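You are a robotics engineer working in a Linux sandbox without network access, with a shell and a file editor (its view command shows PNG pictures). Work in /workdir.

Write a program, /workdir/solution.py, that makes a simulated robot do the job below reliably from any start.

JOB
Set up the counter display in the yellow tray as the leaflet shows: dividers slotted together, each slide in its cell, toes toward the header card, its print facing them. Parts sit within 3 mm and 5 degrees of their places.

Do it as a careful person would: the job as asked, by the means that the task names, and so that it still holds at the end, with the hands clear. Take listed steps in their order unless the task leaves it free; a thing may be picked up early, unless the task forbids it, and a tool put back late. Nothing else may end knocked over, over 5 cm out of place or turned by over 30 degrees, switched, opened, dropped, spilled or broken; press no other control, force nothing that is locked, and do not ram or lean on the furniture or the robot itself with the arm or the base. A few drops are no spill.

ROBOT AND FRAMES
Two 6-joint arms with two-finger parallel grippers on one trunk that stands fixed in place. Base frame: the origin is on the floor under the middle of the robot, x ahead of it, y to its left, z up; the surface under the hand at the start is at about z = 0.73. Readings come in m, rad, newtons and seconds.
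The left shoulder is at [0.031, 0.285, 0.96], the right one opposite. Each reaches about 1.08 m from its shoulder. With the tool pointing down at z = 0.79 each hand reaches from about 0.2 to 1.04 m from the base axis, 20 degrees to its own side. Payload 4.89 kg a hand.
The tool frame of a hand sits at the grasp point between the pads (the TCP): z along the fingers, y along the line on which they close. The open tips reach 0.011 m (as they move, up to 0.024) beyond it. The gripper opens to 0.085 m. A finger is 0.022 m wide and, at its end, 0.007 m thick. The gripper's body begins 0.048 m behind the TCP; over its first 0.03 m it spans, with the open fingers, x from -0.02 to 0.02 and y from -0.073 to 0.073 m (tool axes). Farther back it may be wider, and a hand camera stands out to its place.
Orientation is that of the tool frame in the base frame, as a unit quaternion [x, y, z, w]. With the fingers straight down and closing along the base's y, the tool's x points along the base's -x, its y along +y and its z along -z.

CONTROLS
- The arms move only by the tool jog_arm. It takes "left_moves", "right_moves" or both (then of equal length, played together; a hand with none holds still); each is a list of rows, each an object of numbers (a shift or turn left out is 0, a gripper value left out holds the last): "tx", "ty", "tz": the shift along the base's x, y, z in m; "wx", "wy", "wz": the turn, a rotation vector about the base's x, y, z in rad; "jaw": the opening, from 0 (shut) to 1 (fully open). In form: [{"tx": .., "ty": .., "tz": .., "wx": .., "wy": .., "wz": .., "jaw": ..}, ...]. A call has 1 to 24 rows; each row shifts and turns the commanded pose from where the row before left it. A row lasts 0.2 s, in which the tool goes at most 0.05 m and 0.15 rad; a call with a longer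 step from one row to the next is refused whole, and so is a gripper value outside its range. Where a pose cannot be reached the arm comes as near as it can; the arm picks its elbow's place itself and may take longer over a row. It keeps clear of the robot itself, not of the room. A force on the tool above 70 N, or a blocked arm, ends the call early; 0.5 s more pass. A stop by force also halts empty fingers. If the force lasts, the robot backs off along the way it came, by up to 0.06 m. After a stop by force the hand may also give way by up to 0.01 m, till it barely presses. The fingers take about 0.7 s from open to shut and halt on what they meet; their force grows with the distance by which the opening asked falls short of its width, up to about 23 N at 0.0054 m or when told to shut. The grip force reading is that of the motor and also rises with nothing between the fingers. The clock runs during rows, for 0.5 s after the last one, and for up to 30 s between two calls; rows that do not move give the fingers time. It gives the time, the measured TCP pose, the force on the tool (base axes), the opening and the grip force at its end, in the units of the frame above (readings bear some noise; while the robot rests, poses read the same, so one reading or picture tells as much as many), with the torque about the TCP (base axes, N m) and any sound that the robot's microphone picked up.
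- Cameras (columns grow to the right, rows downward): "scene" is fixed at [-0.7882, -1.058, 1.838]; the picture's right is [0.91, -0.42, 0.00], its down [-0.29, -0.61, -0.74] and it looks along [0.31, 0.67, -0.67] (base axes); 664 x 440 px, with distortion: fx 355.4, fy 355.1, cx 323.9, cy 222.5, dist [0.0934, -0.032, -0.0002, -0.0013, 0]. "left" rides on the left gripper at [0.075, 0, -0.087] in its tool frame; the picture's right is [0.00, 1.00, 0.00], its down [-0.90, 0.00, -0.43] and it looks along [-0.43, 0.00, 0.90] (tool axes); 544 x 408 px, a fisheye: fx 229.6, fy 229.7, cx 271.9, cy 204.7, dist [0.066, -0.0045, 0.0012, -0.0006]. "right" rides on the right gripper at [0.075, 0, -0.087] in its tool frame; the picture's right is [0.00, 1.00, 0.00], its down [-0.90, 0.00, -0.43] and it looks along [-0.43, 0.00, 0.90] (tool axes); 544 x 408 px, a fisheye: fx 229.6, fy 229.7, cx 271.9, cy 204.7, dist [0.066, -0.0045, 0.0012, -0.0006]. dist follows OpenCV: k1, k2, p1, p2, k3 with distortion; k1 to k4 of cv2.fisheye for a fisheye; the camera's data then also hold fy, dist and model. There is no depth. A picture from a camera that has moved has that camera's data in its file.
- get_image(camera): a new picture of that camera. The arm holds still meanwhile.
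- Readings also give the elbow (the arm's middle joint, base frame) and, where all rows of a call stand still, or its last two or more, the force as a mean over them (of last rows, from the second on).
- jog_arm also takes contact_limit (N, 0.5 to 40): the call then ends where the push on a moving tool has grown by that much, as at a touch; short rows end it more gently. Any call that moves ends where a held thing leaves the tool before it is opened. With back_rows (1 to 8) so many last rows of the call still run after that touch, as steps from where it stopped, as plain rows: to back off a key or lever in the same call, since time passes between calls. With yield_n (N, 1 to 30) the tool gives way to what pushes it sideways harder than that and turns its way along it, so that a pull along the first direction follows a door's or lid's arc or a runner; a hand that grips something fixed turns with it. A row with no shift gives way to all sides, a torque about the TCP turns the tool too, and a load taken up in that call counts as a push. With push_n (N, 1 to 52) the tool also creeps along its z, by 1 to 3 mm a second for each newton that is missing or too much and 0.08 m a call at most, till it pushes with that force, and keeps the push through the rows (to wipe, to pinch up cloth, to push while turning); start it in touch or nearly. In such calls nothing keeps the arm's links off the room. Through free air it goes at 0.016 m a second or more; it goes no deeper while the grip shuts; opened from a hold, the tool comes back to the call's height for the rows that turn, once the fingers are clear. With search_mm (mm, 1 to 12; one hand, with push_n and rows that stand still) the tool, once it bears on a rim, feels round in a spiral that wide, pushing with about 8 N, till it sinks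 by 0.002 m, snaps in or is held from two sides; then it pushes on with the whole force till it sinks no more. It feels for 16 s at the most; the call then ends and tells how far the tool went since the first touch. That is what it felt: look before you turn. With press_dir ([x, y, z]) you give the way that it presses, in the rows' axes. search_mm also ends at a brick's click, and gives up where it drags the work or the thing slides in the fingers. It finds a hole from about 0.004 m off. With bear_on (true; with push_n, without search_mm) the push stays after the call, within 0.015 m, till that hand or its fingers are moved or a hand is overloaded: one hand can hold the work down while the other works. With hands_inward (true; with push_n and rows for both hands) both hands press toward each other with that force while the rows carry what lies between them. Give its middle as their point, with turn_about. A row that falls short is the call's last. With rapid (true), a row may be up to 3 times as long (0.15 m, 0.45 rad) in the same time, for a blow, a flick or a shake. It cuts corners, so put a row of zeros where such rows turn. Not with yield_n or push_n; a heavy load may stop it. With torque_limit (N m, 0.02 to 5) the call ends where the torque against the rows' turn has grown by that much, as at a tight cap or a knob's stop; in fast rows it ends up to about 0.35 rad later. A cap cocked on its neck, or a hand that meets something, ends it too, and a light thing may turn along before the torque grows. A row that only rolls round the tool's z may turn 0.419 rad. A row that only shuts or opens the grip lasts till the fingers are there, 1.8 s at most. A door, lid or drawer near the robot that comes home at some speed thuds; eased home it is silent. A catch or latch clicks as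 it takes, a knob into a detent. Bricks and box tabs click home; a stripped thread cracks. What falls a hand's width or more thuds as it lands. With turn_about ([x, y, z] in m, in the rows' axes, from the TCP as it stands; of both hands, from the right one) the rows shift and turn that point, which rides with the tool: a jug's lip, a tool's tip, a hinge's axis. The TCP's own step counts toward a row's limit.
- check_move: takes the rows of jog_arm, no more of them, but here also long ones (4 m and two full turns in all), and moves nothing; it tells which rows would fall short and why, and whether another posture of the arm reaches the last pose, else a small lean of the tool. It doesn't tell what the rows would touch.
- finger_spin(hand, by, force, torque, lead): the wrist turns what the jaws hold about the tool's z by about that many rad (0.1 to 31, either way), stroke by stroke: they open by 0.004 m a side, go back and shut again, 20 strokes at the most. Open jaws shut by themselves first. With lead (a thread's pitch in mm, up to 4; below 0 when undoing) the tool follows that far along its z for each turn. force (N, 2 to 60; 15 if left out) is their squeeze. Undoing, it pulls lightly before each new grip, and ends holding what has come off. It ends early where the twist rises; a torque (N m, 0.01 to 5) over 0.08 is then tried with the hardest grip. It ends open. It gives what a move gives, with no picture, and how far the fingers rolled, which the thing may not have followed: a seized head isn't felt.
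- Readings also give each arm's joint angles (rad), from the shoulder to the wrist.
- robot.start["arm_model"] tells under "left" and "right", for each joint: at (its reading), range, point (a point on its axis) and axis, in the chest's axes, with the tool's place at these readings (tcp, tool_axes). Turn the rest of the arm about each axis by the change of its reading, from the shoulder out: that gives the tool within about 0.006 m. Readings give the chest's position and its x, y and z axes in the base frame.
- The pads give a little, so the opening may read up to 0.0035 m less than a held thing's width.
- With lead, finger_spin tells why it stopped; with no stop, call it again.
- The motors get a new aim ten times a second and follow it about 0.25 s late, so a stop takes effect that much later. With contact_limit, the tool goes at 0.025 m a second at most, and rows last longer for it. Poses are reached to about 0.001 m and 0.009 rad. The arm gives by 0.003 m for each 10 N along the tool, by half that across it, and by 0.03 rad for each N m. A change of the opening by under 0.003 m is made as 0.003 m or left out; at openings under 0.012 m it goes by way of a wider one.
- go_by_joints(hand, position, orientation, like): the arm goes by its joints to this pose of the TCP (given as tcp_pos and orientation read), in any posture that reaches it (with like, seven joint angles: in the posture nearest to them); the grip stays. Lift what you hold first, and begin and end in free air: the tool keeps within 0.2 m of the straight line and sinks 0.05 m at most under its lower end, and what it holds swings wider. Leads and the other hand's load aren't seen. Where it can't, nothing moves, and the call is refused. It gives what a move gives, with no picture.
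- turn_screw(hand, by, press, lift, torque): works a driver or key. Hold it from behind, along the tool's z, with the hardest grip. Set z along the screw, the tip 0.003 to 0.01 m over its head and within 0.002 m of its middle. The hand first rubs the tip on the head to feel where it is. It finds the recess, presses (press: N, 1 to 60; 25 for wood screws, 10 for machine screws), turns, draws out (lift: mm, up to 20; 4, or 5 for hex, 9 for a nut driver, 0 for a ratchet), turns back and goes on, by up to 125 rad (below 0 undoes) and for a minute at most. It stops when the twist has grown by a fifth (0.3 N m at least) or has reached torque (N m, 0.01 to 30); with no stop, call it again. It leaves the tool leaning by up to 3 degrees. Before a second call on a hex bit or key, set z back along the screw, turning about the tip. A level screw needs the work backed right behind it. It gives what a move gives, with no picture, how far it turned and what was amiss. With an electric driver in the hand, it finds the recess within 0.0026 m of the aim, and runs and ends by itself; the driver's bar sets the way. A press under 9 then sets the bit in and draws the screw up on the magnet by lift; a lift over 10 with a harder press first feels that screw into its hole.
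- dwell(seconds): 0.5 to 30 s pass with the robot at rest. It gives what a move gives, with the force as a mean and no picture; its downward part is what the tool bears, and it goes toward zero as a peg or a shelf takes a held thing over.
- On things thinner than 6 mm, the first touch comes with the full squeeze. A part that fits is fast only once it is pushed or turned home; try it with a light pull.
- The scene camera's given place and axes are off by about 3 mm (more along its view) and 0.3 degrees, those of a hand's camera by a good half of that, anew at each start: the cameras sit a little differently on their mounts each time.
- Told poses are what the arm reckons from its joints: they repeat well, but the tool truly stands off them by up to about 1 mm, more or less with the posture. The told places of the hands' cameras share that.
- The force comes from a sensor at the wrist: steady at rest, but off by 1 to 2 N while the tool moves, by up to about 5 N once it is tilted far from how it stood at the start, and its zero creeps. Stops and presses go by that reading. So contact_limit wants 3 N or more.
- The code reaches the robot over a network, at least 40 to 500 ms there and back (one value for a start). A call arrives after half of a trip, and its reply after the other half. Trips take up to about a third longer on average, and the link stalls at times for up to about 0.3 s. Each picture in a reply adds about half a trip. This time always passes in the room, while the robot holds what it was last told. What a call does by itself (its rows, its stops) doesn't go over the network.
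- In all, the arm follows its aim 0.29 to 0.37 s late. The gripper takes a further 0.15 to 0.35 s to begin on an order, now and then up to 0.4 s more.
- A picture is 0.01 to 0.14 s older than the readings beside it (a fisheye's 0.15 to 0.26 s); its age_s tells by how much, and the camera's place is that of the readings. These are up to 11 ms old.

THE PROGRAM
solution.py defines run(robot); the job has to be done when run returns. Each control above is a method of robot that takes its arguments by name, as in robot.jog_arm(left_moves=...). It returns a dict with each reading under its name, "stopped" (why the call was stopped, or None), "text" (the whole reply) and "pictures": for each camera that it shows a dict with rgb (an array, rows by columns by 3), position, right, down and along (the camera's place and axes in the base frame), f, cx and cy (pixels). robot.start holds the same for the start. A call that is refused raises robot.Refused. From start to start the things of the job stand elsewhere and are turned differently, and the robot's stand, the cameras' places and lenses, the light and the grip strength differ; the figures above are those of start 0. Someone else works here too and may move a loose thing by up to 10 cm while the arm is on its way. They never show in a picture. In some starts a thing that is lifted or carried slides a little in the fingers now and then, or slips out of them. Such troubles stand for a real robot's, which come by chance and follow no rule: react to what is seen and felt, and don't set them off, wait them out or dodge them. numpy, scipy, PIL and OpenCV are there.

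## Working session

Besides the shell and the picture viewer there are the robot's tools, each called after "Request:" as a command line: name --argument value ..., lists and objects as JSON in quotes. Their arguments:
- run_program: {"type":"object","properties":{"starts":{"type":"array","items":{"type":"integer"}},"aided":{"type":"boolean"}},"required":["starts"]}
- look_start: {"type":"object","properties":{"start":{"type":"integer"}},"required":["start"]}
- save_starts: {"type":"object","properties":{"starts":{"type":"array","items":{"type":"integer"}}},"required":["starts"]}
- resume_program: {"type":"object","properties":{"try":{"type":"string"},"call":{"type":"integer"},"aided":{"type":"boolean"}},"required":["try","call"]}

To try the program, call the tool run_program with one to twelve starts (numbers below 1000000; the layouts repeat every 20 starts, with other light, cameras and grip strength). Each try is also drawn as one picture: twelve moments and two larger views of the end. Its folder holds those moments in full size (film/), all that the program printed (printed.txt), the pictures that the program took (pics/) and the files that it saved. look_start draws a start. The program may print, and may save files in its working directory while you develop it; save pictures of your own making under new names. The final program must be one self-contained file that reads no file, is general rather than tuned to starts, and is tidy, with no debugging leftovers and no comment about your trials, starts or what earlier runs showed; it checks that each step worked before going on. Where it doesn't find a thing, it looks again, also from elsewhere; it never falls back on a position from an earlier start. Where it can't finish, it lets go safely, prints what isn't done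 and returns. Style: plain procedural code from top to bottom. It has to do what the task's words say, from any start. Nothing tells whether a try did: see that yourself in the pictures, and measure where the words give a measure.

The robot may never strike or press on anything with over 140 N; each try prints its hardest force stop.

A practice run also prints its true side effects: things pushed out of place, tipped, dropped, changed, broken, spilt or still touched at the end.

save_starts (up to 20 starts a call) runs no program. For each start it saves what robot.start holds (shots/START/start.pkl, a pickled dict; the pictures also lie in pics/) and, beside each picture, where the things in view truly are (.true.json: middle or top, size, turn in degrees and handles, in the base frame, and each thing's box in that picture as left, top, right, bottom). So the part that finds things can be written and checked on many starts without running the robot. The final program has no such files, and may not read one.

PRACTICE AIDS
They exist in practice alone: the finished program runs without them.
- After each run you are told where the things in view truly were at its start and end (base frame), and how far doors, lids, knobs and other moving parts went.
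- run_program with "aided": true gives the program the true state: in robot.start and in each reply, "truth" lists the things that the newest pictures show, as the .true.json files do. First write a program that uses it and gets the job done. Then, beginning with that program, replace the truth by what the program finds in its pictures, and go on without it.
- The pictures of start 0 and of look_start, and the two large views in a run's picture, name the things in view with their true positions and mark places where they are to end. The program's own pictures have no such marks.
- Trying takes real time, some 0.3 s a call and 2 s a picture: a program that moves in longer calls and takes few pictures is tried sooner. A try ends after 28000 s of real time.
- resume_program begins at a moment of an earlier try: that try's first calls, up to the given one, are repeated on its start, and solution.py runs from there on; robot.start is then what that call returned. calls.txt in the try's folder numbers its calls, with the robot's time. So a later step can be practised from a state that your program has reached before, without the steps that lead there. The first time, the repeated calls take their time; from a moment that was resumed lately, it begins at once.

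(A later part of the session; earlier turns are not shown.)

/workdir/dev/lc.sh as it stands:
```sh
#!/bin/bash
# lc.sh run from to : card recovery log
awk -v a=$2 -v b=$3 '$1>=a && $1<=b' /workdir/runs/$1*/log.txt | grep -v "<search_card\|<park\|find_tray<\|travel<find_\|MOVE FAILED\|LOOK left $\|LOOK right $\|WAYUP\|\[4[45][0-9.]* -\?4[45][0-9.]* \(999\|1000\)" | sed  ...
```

View /tmp/a.png

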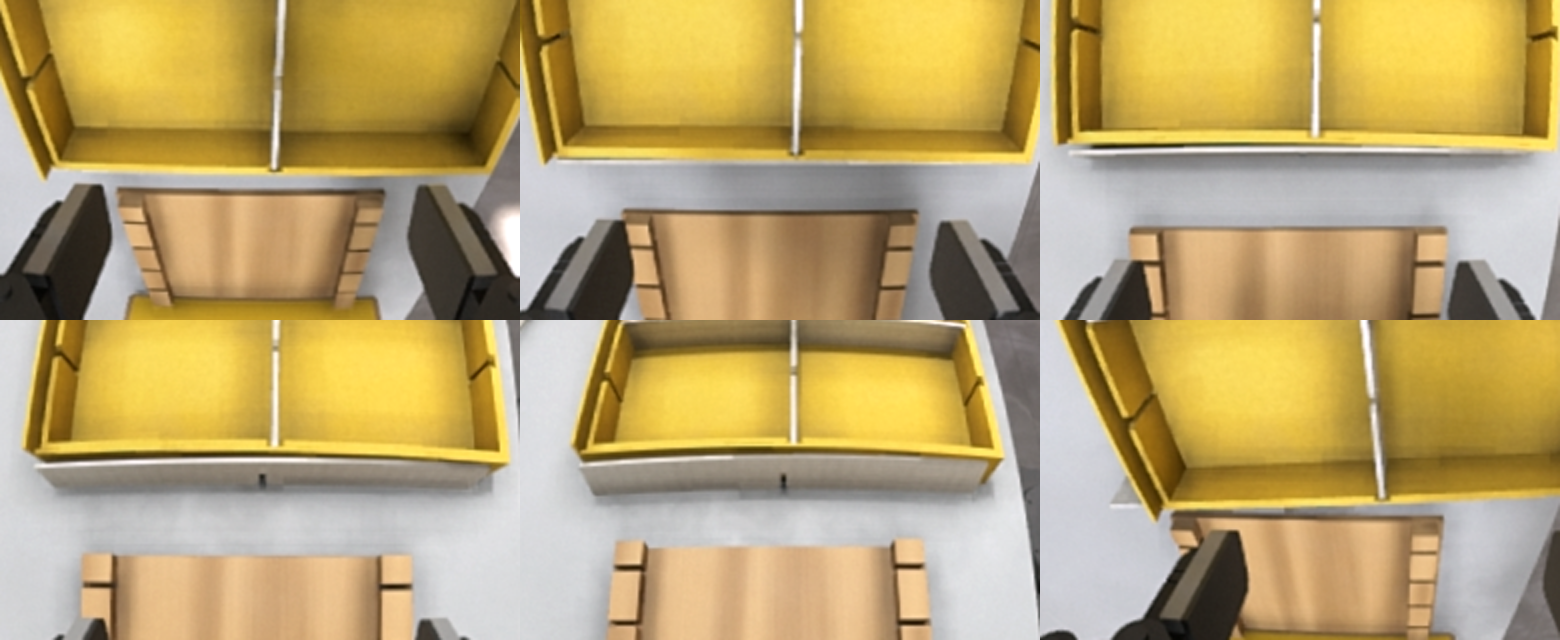

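```bash
cd /workdir; f(){ dev/lc.sh 032_start$1 $2 $3 | grep -v "travel:\|line_up\|reach_for_card:\|see_tray\|see_card\|set_jaws\|let_go" | cut -c1-170; echo; }; f 412 120 205; f 401 327 392
```

```text
120  295 insert_card: l [585.3 170.0 839.3] h5.6 F[0.0, 0.6, -1.0] w0.0 g24.5 STOP row 8 the held thing left the tool
120  295 PRINT Trying again: the left hand did not get to its place (row 8 the held thing left the tool
134  326 best_of: CARD [719.2 242.8 757.6] y-2.5 r69.0 sh0.51
134  326 best_of: CARD [729.2 246.5 742.5] y-2.6 p-0.4 r49.5 sh0.70
134  326 best_of: CARD [732.8 242.7 732.5] y-2.5 r96.6 sh0.90
139  354 feel: l [734.0 241.9 756.9] h-92.4 F[-0.1, -0.5, -0.3] w0.0 g21.3 STOP row 20 force
140  358 draw_card_out: l [669.1 245.3 756.6] h-92.4 F[1.9, -0.8, 3.9] w0.0 g20.7 
141  360 draw_card_out: l [668.4 245.2 795.4] h-92.4 F[0.4, -0.4, -0.6] w0.0 g22.9 
144  370 find_fallen_card: LOOK left one-slo[0.696, 0.246, 0.731] y-2 t90
152  381 best_of: CARD [697.2 252.1 742.1] y-2.6 p-0.1 r37.9 sh0.70
152  381 best_of: CARD [695.4 244.9 732.3] y-2.4 p0.1 r96.8 sh0.77
152  381 best_of: CARD [695.1 244.9 733.2] y-2.3 p-0.1 r97.2 sh0.89
157  409 feel: l [695.6 244.2 756.7] h-92.6 F[-0.8, -0.2, 0.6] w0.0 g21.0 STOP row 21 force
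158  414 draw_card_out: l [630.2 248.1 756.4] h-92.6 F[1.7, -0.6, 3.9] w0.0 g20.6 
159  416 draw_card_out: l [630.1 248.3 795.1] h-92.6 F[-0.7, -0.4, -1.1] w0.0 g20.3 
162  425 find_fallen_card: LOOK left one-slo[0.652, 0.249, 0.731] y-2 t90
170  436 best_of: CARD [635.3 248.7 732.4] y-2.3 p0.2 r-95.0 sh0.73
170  436 best_of: CARD [651.1 247.7 732.3] y-2.3 p-0.1 r96.6 sh0.88
170  436 best_of: CARD [651.3 247.8 733.4] y-2.3 p-0.1 r98.1 sh0.87
175  464 feel: l [650.3 247.0 756.7] h-92.3 F[-0.2, -0.9, 1.8] w0.0 g21.3 STOP row 20 force
176  468 draw_card_out: l [585.5 250.9 756.7] h-92.3 F[1.8, -0.1, 3.5] w0.0 g21.0 
177  471 draw_card_out: l [585.2 250.6 796.0] h-92.3 F[-0.7, -1.1, -0.2] w0.0 g24.3 
177  471 PRINT Trying again: the card could not be freed.
191  502 best_of: CARD [613.3 249.9 732.1] y-2.6 p0.3 r85.5 sh0.83
191  502 best_of: CARD [612.6 249.7 732.4] y-2.6 p-0.2 r97.7 sh0.90
191  502 best_of: CARD [613.0 249.7 733.4] y-2.7 p-0.2 r97.0 sh0.90
196  530 feel: l [612.3 250.2 756.6] h-92.6 F[0.0, -0.4, 0.6] w0.0 g20.7 STOP row 20 force
197  534 draw_card_out: l [547.7 253.2 756.6] h-92.6 F[3.0, -0.5, 5.8] w0.0 g21.0 
198  537 draw_card_out: l [547.6 253.2 795.0] h-92.6 F[0.2, -0.6, -0.7] w0.0 g25.3 
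201  546 find_fallen_card: LOOK left one-slo[0.57, 0.253, 0.731] y-3 t90

327  863 insert_card: l [697.8 152.8 930.3] h-6.2 F[1.1, -0.4, -0.9] w0.0 g27.3 STOP row 9 the held thing left the tool
327  863 PRINT Trying again: the left hand did not get to its place (row 9 the held thing left the tool
341  896 best_of: CARD [716.0 178.6 781.1] y-4.1 p-3.3 r77.7 sh0.94
341  896 best_of: CARD [716.2 178.8 781.3] y-4.1 p-3.2 r77.4 sh0.96
341  896 best_of: CARD [716.2 178.8 781.7] y-4.1 p-3.3 r77.7 sh0.98
345  927 feel: l [753.8 244.1 780.2] h-9.4 F[-1.9, -1.8, 2.9] w31.7 g0.2 
346  930 grasp: l [754.3 245.5 783.8] h-9.4 F[-1.8, 0.6, 12.6] w14.4 g35.7 
347  934 lift_card: l [754.0 244.1 876.2] h-9.4 F[-1.4, -3.1, 1.4] w2.9 g30.3 
348  936 pass_to_right: l [706.2 109.0 876.0] h-9.4 F[-1.3, -1.6, 1.6] w2.9 g30.8 
349  940 pass_to_right: l [703.4 50.9 936.7] h-1.7 F[1.4, 0.4, -1.4] w2.9 g31.1 
351  945 pass_to_right: GRIP [32.3 -0.7 -7.2] y180.0 p-1.1 intray [-0.2 -0.4 200.3] y-0.2 p1.5 r180.0
353  956 pass_to_right: l [686.0 150.5 1080.5] h45.4 F[1.3, 0.2, -1.8] w2.9 g30.5 
355  966 pass_to_right: r [509.1 7.6 1007.4] h-134.3 F[0.0, 0.3, 3.1] w30.4 g0.1 
356  971 feel: r [552.0 50.8 1008.7] h-134.7 F[-0.2, -1.4, 3.0] w30.4 g0.0 
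357  973 grasp: r [551.9 50.9 1008.8] h-134.6 F[-0.1, -0.4, 3.4] w2.9 g30.5 
359  978 pass_to_right: l [701.0 133.0 1146.2] h45.2 F[1.8, 0.0, -1.9] w28.8 g0.0 
361  986 pass_to_left: r [552.1 50.7 1011.5] h45.3 F[1.0, -0.2, 3.1] w2.9 g30.7 
363  993 feel: l [645.8 145.3 1076.2] h45.3 F[0.5, -0.4, -0.2] w28.8 g0.1 
364  995 grasp: l [645.9 145.3 1076.2] h45.4 F[0.8, -0.8, 0.0] w2.9 g31.0 
366 1000 pass_to_left: r [502.8 1.5 1011.9] h45.3 F[-0.1, -0.3, 3.2] w30.1 g0.0 
368 1007 insert_card: l [671.5 51.6 1076.0] h45.3 F[0.9, 0.8, -0.7] w2.9 g30.9 
370 1014 insert_card: l [812.7 48.0 929.7] h-91.5 F[0.7, 0.3, -0.4] w2.9 g31.1 
371 1014 insert_card: LOOK left header [0.812, 0.049, 0.865] y-91 t0
373 1021 insert_card: GRIP [-1.2 -0.1 132.0] y180.0 p0.4 r180.0 intray [140.2 0.0 67.5] y-89.8 p0.4 r-0.3
374 1023 insert_card: l [813.6 48.5 924.2] h-91.9 F[0.6, -0.1, -0.4] w2.9 g31.1 
379 1033 lower_header: l [821.9 48.4 907.8] h-91.5 F[-1.6, 0.2, 0.2] w2.9 g30.8 
380 1036 feel: l [822.1 48.0 891.5] h-91.5 F[0.0, 0.0, -0.5] w2.9 g31.0 
381 1039 feel: l [821.3 48.7 868.0] h-91.6 F[0.7, -0.1, -0.2] w2.9 g30.6 
384 1044 insert_card: LOOK right one-slo[0.672, 0.12, 0.751] y-1 t0 header [0.822, 0.049, 0.801] y-92 t0  
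384 1044 seated: fit [818.8 49.6 734.3] y-91.7 p0.1 r-1.4 sh1.00 intray [148.5 0.2 4.3] y-90.0 p0.1 r-1.4
384 1044 insert_card: SEATED True
385 1049 === 14 put_tray_back ()
385 1049 === 15 check_display ()
387 1055 check_display: fit [747.7 149.9 734.0] y-2.4 sh0.73 intray [71.8 100.9 4.0] y-0.8
387 1055 check_display: fit [745.1 82.8 734.0] y-1.9 sh0.98 intray [71.0 33.7 4.0] y-0.3
387 1055 check_display: fit [742.8 15.6 734.0] y-2.7 sh1.00 intray [70.6 -33.5 4.0] y-1.1
387 1055 check_display: fit [741.6 -51.9 734.0] y-0.6 sh0.77 intray [71.3 -101.0 4.0] y1.0
387 1055 check_display: fit [598.0 87.2 734.0] y-2.0 sh1.00 intray [-76.1 34.0 4.0] y-0.4
387 1055 check_display: fit [594.9 -46.4 734.0] y-0.5 sh0.74 intray [-75.5 -99.6 4.0] y1.1
387 1055 check_display: fit [596.9 19.3 734.0] y-3.5 sh1.00 intray [-75.3 -33.9 4.0] y-1.9
387 1055 check_display: fit [600.5 159.0 734.0] y-5.1 sh0.99 intray [-75.6 105.9 4.0] y-3.5
387 1055 check_display: fit [670.8 51.1 734.0] y88.6 sh1.00 intray [-2.3 0.0 4.0] y90.2
387 1055 check_display: fit [669.3 -15.9 734.0] y-1.8 sh1.00 intray [-2.0 -67.1 4.0] y-0.2
387 1055 check_display: fit [671.1 51.0 734.0] y-1.7 sh1.00 intray [-2.0 -0.1 4.0] y-0.1
387 1055 check_display: fit [673.0 118.0 734.0] y-1.5 sh1.00 intray [-2.0 66.9 4.0] y0.1
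390 1066 check_display: fit [600.2 160.0 734.0] y-5.9 sh0.77 intray [-75.3 105.1 4.0] y-4.3
390 1066 PRINT Trying again: the orange left slide is not seen in its place.
```

```bash
cd /workdir && wc -l src/*.py && cat src/a_head.py src/b_vision.py
```

```text
  118 src/a_head.py
  199 src/b_vision.py
  214 src/c_cards.py
  116 src/d_slides.py
  154 src/e_arms.py
   85 src/f_tray.py
  437 src/g_cards.py
  249 src/h_slides.py
   88 src/i_run.py
 1660 total
"""Set up the counter display: four dividers, eight slides and the header card, in the leaflet's order."""
from itertools import product
from types import SimpleNamespace

import cv2
import numpy as np
from scipy.ndimage import label
from scipy.optimize import least_squares
from scipy.spatial.transform import Rotation

# Lengths are in m and angles in degrees. A pose is a 4 x 4 matrix in the base frame.
TABLE = 0.73
X, Y, Z = np.eye(3)
CAMERA = np.array([0.075, 0.0, -0.087])     # a hand's camera in its tool frame
JAW_SPAN = 0.085
SIDE = {"left": 1, "right": -1}
OTHER = {"left": "right", "right": "left"}
TRIES = 10
SPARE = 0.010                               # stretch that an arm keeps in hand

# Tray frame: on the table under the tray's middle, x toward the header slot.
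TRAY_X, TRAY_Y = 0.1535, 0.1395
WALL, LINER = 0.003, 0.004
FLOOR, RIM, BACK_RIM = 0.004, 0.040, 0.052
CROSS_X, SLOT_X = -0.002, 0.1485
CELL_X, CELL_Y = 0.146, 0.067               # pitch of the cells

# Card frames: in the middle of the lower edge, x along the card. The header's print faces -y.
CARD, SLOT = 0.003, 0.004
DIVIDER_HIGH, HEADER_HIGH = 0.034, 0.135
LENGTH = {"cross": 0.272, "long": 0.296, "header": 0.270}
HIGH = {"cross": DIVIDER_HIGH, "long": DIVIDER_HIGH, "header": HEADER_HIGH}
NOTCHES = {"cross": (-CELL_Y, 0, CELL_Y), "long": (0,), "header": ()}      # x of the slots cut into each card
NOTCH_Z = {"cross": 0.024, "long": 0.009, "header": 0.0}

# Stand frame: on the table under the stand's middle, x along its cards, y toward the header.
STAND_X, STAND_Y, STAND_BASE, STAND_RAIL = 0.105, 0.096, 0.008, 0.022
STAND_END = ((STAND_X, STAND_RAIL), (0.110, STAND_BASE), (0.110, 0.0))     # x and z of its end's corners
STAND_SLOTS, HEADER_SLOT = (-0.076, -0.038, 0.0, 0.038), 0.076

# Slide frame: under the middle of the sole, x toward the toes.
STRAP, STRAP_LONG = 0.0135, 0.0476          # x of the strap's middle, and its length
SLIDE_OPEN, SLIDE_SHUT = 0.066, 0.031
CARRY = 0.062                               # height of a carried slide above its place
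# For each colour: its hues; its hues and least saturation where a picture is overexposed;
# and the mix of red, green and blue that sets it off from grey and yellow.
HUES = {"blue": (190, 230), "pink": (315, 355), "orange": (15, 38), "green": (95, 150)}
PALE = {"blue": (175, 230, 0.15), "pink": (295, 355, 0.05), "orange": (15, 62, 0.22), "green": (95, 160, 0.1)}
TINT = {"blue": (-1, 0, 1), "pink": (1, -1.5, 0.5), "orange": (1.3, -1.4, 0.1), "green": (-0.8, 1.1, -0.3)}
# The pen strokes (mm; right, down, right, down ...) of the word on a slide's heel.
WORDS = {"left": ((-9.4, -2.7, -9.4, 2.7, -6.0, 2.7), (-0.9, -2.7, -4.1, -2.7, -4.1, 2.7, -0.9, 2.7), (-4.1, 0, -1.1, 0),
                  (4.6, -2.7, 1.4, -2.7, 1.4, 2.7), (1.4, 0, 4.4, 0), (5.8, -2.7, 10.2, -2.7), (8.0, -2.7, 8.0, 2.7)),
         "right": ((-10.1, 1.9, -10.1, -2.4, -8.2, -2.4, -7.6, -1.3, -8.3, -0.2, -10.1, -0.2), (-8.5, -0.2, -7.3, 1.9),
                   (-5.6, -2.4, -5.6, 1.9), (-0.6, -2.2, -2.6, -2.4, -3.8, -1.1, -3.8, 0.8, -2.6, 1.9, -0.6, 1.7, -0.6, 0),
                   (1.3, -2.4, 1.3, 1.9), (1.3, -0.3, 4.4, -0.3), (4.4, -2.4, 4.4, 1.9), (6.1, -2.4, 10.0, -2.4),
                   (8.1, -2.4, 8.1, 1.9))}
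YELLOW, BROWN, WHITE, LIGHT, ANY = (0.5, 0.5, -1), (1, 0, -1), (0, 0, 1), (0.5, 0.5, 0), (0, 0, 0)


class Trouble(Exception):
    """A step that could not be done."""


# ---------------------------------------------------------------- poses

def pose(at=(0, 0, 0), yaw=0.0, pitch=0.0, roll=0.0):
    matrix = np.eye(4)
    matrix[:3, :3] = Rotation.from_euler("ZYX", [yaw, pitch, roll], degrees=True).as_matrix()
    matrix[:3, 3] = at
    return matrix


HEADER_PLACE = pose((SLOT_X, 0, FLOOR), -90)        # in the tray's frame
PASSING = pose((0.55, 0.05, TABLE + 0.28), 45)      # a card passes between the hands along this frame's x


def step_pose(step):
    """The pose given by a shift and a rotation vector (rad)."""
    matrix = np.eye(4)
    matrix[:3, :3] = Rotation.from_rotvec(step[3:]).as_matrix()
    matrix[:3, 3] = step[:3]
    return matrix


def tool(at, yaw=0.0, lean=0.0):
    """A tool pose: fingers down, closing along y, camera toward -x; lean brings the wrist toward -x."""
    return pose(at, yaw) @ pose(pitch=180 - lean)


def shifted(frame, by):
    return pose(by) @ frame


def inverse(frame):
    return np.linalg.inv(frame)


def placed(frame, points):
    return np.asarray(points, float) @ frame[:3, :3].T + frame[:3, 3]


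def yaw_of(frame):
    return np.degrees(np.arctan2(frame[1, 0], frame[0, 0]))


def tilt_of(frame):
    return np.degrees(np.arccos(np.clip(frame[2, 2], -1, 1)))


def gap(one, other):
    """Distance and angle between two poses."""
    turn = Rotation.from_matrix(one[:3, :3].T @ other[:3, :3]).magnitude()
    return np.linalg.norm(one[:3, 3] - other[:3, 3]), np.degrees(turn)


def wrapped(angle):
    return (angle + 180) % 360 - 180


# ---------------------------------------------------------------- pictures

def make_view(picture, mount):
    """A white-balanced picture with its camera's pose, its overexposed level and a mask of what shows the room."""
    told = np.eye(4)
    told[:3, :3] = np.column_stack([picture["right"], picture["down"], picture["along"]])
    told[:3, :3] = Rotation.from_matrix(told[:3, :3]).as_matrix()
    told[:3, 3] = picture["position"]
    rgb = np.asarray(picture["rgb"], np.float32)
    smooth = cv2.GaussianBlur(rgb, (0, 0), 1.0)
    high, low = smooth.max(2), smooth.min(2)
    bright = np.percentile(high, 90)
    grey = (high - low < 0.2 * high) & (high > 0.5 * bright) & (high < 250)
    white = np.median(smooth[grey], axis=0) if grey.sum() > 500 else np.ones(3, np.float32)
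    dark = np.uint8((high < 0.3 * bright) & (high - low < 0.1 * bright))
    dark = cv2.morphologyEx(dark, cv2.MORPH_OPEN, np.ones((5, 5), np.uint8))
    gain = np.float32(white.mean() / white / bright)
    return {"rgb": rgb * gain, "glare": 255 * gain.min(), "told": told, "pose": told @ step_pose(mount),
            "clear": 1 - cv2.dilate(dark, np.ones((9, 9), np.uint8)),
            "focal": np.array([picture["f"], picture["fy"]]), "centre": np.array([picture["cx"], picture["cy"]]),
            "lens": np.asarray(picture["dist"], float)}


def project(view, points):
    local = (np.asarray(points, float) - view["pose"][:3, 3]) @ view["pose"][:3, :3]
    radius = np.hypot(local[..., 0], local[..., 1]) + 1e-12
    angle = np.arctan2(radius, local[..., 2])
    bent = angle * np.polyval(np.r_[view["lens"][::-1], 1.0], np.minimum(angle, 1.5) ** 2)
    return view["centre"] + view["focal"] * local[..., :2] * (bent / radius)[..., None]


def sample(image, pixels):
    """The image's values at an array of pixels; 0 outside."""
    grid = np.asarray(pixels, np.float32).reshape(len(pixels), -1, 2)
    values = cv2.remap(image, grid, None, cv2.INTER_NEAREST if image.dtype == np.uint8 else cv2.INTER_LINEAR)
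    return values.reshape(pixels.shape[:-1] + image.shape[2:])


def plan_view(view, frame, half_x, half_y, cell):
    """The picture as it falls on the xy plane of a frame (rows along x), its mask, and the points."""
    x, y = np.meshgrid(np.arange(-half_x, half_x + cell / 2, cell), np.arange(-half_y, half_y + cell / 2, cell),
                       indexing="ij")
    points = placed(frame, np.stack([x, y, np.zeros_like(x)], -1))
    pixels = project(view, points)
    return sample(view["rgb"], pixels), sample(view["clear"], pixels) > 0, points


def hue_and_saturation(rgb):
    hsv = cv2.cvtColor(cv2.GaussianBlur(rgb, (0, 0), 0.8), cv2.COLOR_RGB2HSV)
    return hsv[..., 0], hsv[..., 1]


def blobs(mask, least):
    """The connected parts of a mask that have at least so many cells, largest first."""
    count, labels, stats, _ = cv2.connectedComponentsWithStats(mask.astype(np.uint8))
    order = sorted(range(1, count), key=lambda k: -stats[k, cv2.CC_STAT_AREA])
    return [labels == k for k in order if stats[k, cv2.CC_STAT_AREA] >= least]


# ---------------------------------------------------------------- fitting models to edges
# A model is an array of edge points; each has its place, the edge's direction, the direction
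# toward its brighter side, and the mix of red, green and blue in which that side is brighter
# (with the mix ANY, every change of colour counts).

def edge(start, end, toward, mix, spacing=0.006):
    start, end = np.array(start, float), np.array(end, float)
    length = np.linalg.norm(end - start)
    count = max(1, int(length / spacing))
    return np.array([[start + (end - start) * (k + 0.5) / count, (end - start) / length, toward, mix]
                     for k in range(count)], float)


def find_edges(view, frame, model, reach):
    """Searches across each model edge. Gives the pixel found, the normal there, its contrast, and
    whether the place is in sight at all."""
    points = placed(frame, model[:, 0])
    pixels = project(view, points)
    along = project(view, points + 1e-3 * model[:, 1] @ frame[:3, :3].T) - pixels
    along /= np.linalg.norm(along, axis=1, keepdims=True) + 1e-12
    across = along[:, ::-1] * [1, -1]
    toward = project(view, points + 1e-3 * model[:, 2] @ frame[:3, :3].T) - pixels
    across *= np.sign(np.sum(across * toward, axis=1, keepdims=True))
    offsets = np.arange(-reach - 1.5, reach + 1.51, 0.25)
    grid = (pixels[:, None, None] + offsets[:, None, None] * across[:, None, None]
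            + np.arange(-2, 3)[:, None] * along[:, None, None])
    profile = sample(view["rgb"], grid).mean(axis=2)
    change, middle = profile[:, 6:] - profile[:, :-6], offsets[3:-3]
    rise = np.where(model[:, 3].any(axis=1, keepdims=True), np.einsum("nsc,nc->ns", change, model[:, 3]),
                    np.linalg.norm(change, axis=2) / 2)
    peak = np.zeros(rise.shape, bool)
    peak[:, 3:-3] = (rise[:, 3:-3] >= rise[:, 2:-4]) & (rise[:, 3:-3] > rise[:, 4:-2])
    best = np.clip(np.argmax(np.where(peak, rise, 0) / (1 + (middle / reach) ** 2), axis=1), 3, len(middle) - 4)
    rows = np.arange(len(model))
    before, top, after = rise[rows, best - 3], rise[rows, best], rise[rows, best + 3]
    offset = middle[best] + np.clip(0.375 * (after - before) / np.maximum(2 * top - before - after, 1e-6), -0.4, 0.4)
    found = pixels + offset[:, None] * across
    in_sight = sample(view["clear"], pixels[:, None] + np.array([-2.0, 2.0])[:, None] * across[:, None]).all(axis=1)
    return found, across, np.where(peak[rows, best] & in_sight, top, 0), in_sight


def agreement(view, frame, model):
    """The share of a model's visible edge points that lie on an edge in the picture."""
    model = model(view, frame) if callable(model) else model
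    found, across, contrast, in_sight = find_edges(view, frame, model, 2)
    miss = np.sum((project(view, placed(frame, model[:, 0])) - found) * across, axis=1)
    return np.sum((np.abs(miss) < 1.2) & (contrast > 0.025)) / max(in_sight.sum(), 25)


def fit(arrange, spread, reaches):
    """Finds the parameters (zero at first, with this spread) for which the models lie on the pictures' edges.
    arrange(parameters) lists (view, frame, model); a model may be a function of view and frame."""
    spread = np.asarray(spread, float)
    scaled = np.zeros(len(spread))
    for reach in reaches:
        scene = arrange(scaled * spread)
        models = [model(view, frame) if callable(model) else model for view, frame, model in scene]
        finds = [find_edges(view, frame, model, reach) for (view, frame, _), model in zip(scene, models)]
        weight = np.clip((np.concatenate([found[2] for found in finds]) - 0.015) / 0.06, 0, 1)

        def cost(values):
            miss = np.concatenate([np.sum((project(view, placed(frame, model[:, 0])) - found[0]) * found[1], axis=1)
                                   for (view, frame, _), model, found in zip(arrange(values * spread), models, finds)])
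            return np.r_[weight * np.sign(miss) * np.sqrt(np.log1p((miss / max(0.4, reach / 5)) ** 2)), values]

        scaled = least_squares(cost, scaled, max_nfev=25, xtol=1e-5, ftol=1e-5).x
    return scaled * spread


def fit_pose(views, frame, model, spread, reaches=(6, 4, 2, 2)):
    """Fits one model; gives its pose and agreement. The spread holds shifts and turns in its frame; 0 fixes one."""
    spread = np.r_[spread[:3], np.radians(spread[3:])]
    free = np.eye(6)[spread > 0]
    values = fit(lambda v: [(view, frame @ step_pose(v @ free), model) for view in views], spread[spread > 0], reaches)
    frame = frame @ step_pose(values @ free)
    return frame, np.mean([agreement(view, frame, model) for view in views])


def best_of(fits):
    return max(fits, key=lambda found: found[1], default=(None, 0))


def flat(shift, turn):
    """The spread of a thing that lies on a level surface."""
    return np.array([shift, shift, 0, 0, 0, turn])


# ---------------------------------------------------------------- the tray

def tray_model(view, frame):
    """The tray's outline as a camera sees it, and the inner edges of its rim."""
    x, y, _ = placed(inverse(frame), view["pose"][:3, 3])
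    inner_y, inner_front, inner_back = TRAY_Y - WALL - LINER, WALL + LINER - TRAY_X, TRAY_X - WALL - 2 * LINER
    edges = [edge((TRAY_X - WALL, -0.134, BACK_RIM), (TRAY_X - WALL, 0.134, BACK_RIM), X, LIGHT)]
    for side in (1, -1):
        z = 0.0007 if side * y > TRAY_Y else RIM
        edges.append(edge((-0.148, side * TRAY_Y, z), (0.135, side * TRAY_Y, z), -side * Y, YELLOW))
        z = 0.0007 if side * x > TRAY_X else BACK_RIM if side > 0 else RIM
        edges.append(edge((side * TRAY_X, -0.134, z), (side * TRAY_X, 0.134, z), -side * X, YELLOW))
        for a, b in ((-0.142, -0.012), (0.008, 0.138)):
            edges.append(edge((a, side * inner_y, RIM), (b, side * inner_y, RIM), side * Y, LIGHT))
        for a, b in ((0.01 * side, 0.058 * side), (0.076 * side, 0.128 * side)):
            edges.append(edge((inner_front, a, RIM), (inner_front, b, RIM), -X, LIGHT))
            edges.append(edge((inner_back, a, RIM), (inner_back, b, RIM), X, LIGHT))
    return np.concatenate(edges)


def fit_tray(view, guess, reaches=(6, 4, 2, 2)):
    """The tray's pose near a guess, and the lesser agreement of its lengthwise and its crosswise edges."""
    tray, _ = fit_pose([view], guess, tray_model, flat(0.01, 3), reaches)
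    model = tray_model(view, tray)
    lengthwise = np.abs(model[:, 1, 0]) > 0.5
    return tray, min(agreement(view, tray, model[lengthwise]), agreement(view, tray, model[~lengthwise]))


def search_tray(view):
    """The tray's pose from a picture that shows all or most of it, or None."""
    cell = 0.003
    rgb, clear, points = plan_view(view, pose((0.7, 0.0, TABLE + RIM)), 0.45, 0.6, cell)
    hue, saturation = hue_and_saturation(rgb)
    yellow = ((hue > 39) & (hue < 68) & (saturation > 0.3) & clear).astype(np.uint8)
    yellow = cv2.morphologyEx(yellow, cv2.MORPH_CLOSE, np.ones((7, 7), np.uint8))
    for blob in blobs(yellow, 0.02 / cell ** 2)[:1]:
        middle, _, angle = cv2.minAreaRect(points[blob][:, :2].astype(np.float32))
        fits = [fit_tray(view, pose((*middle, TABLE), angle + turn), (14, 8, 4, 2)) for turn in (0, 90, 180, 270)]
        tray, share = best_of(fits)
        if share > 0.55:
            return tray
    return None


def fit_mount(views, tray):
    """How a camera really sits on its hand, from pictures of the tray taken with the hand turned about."""
    def arrange(values):
        frame = tray @ pose((values[0], values[1], 0), values[2])
        return [(dict(view, pose=view["told"] @ step_pose(values[3:])), frame, tray_model) for view in views]

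    values = fit(arrange, [0.01, 0.01, 3] + [0.002] * 3 + [0.003] * 3, (12, 8, 4, 2, 2))
    return values[3:], arrange(values)[0][1], min(agreement(*part) for part in arrange(values))
```

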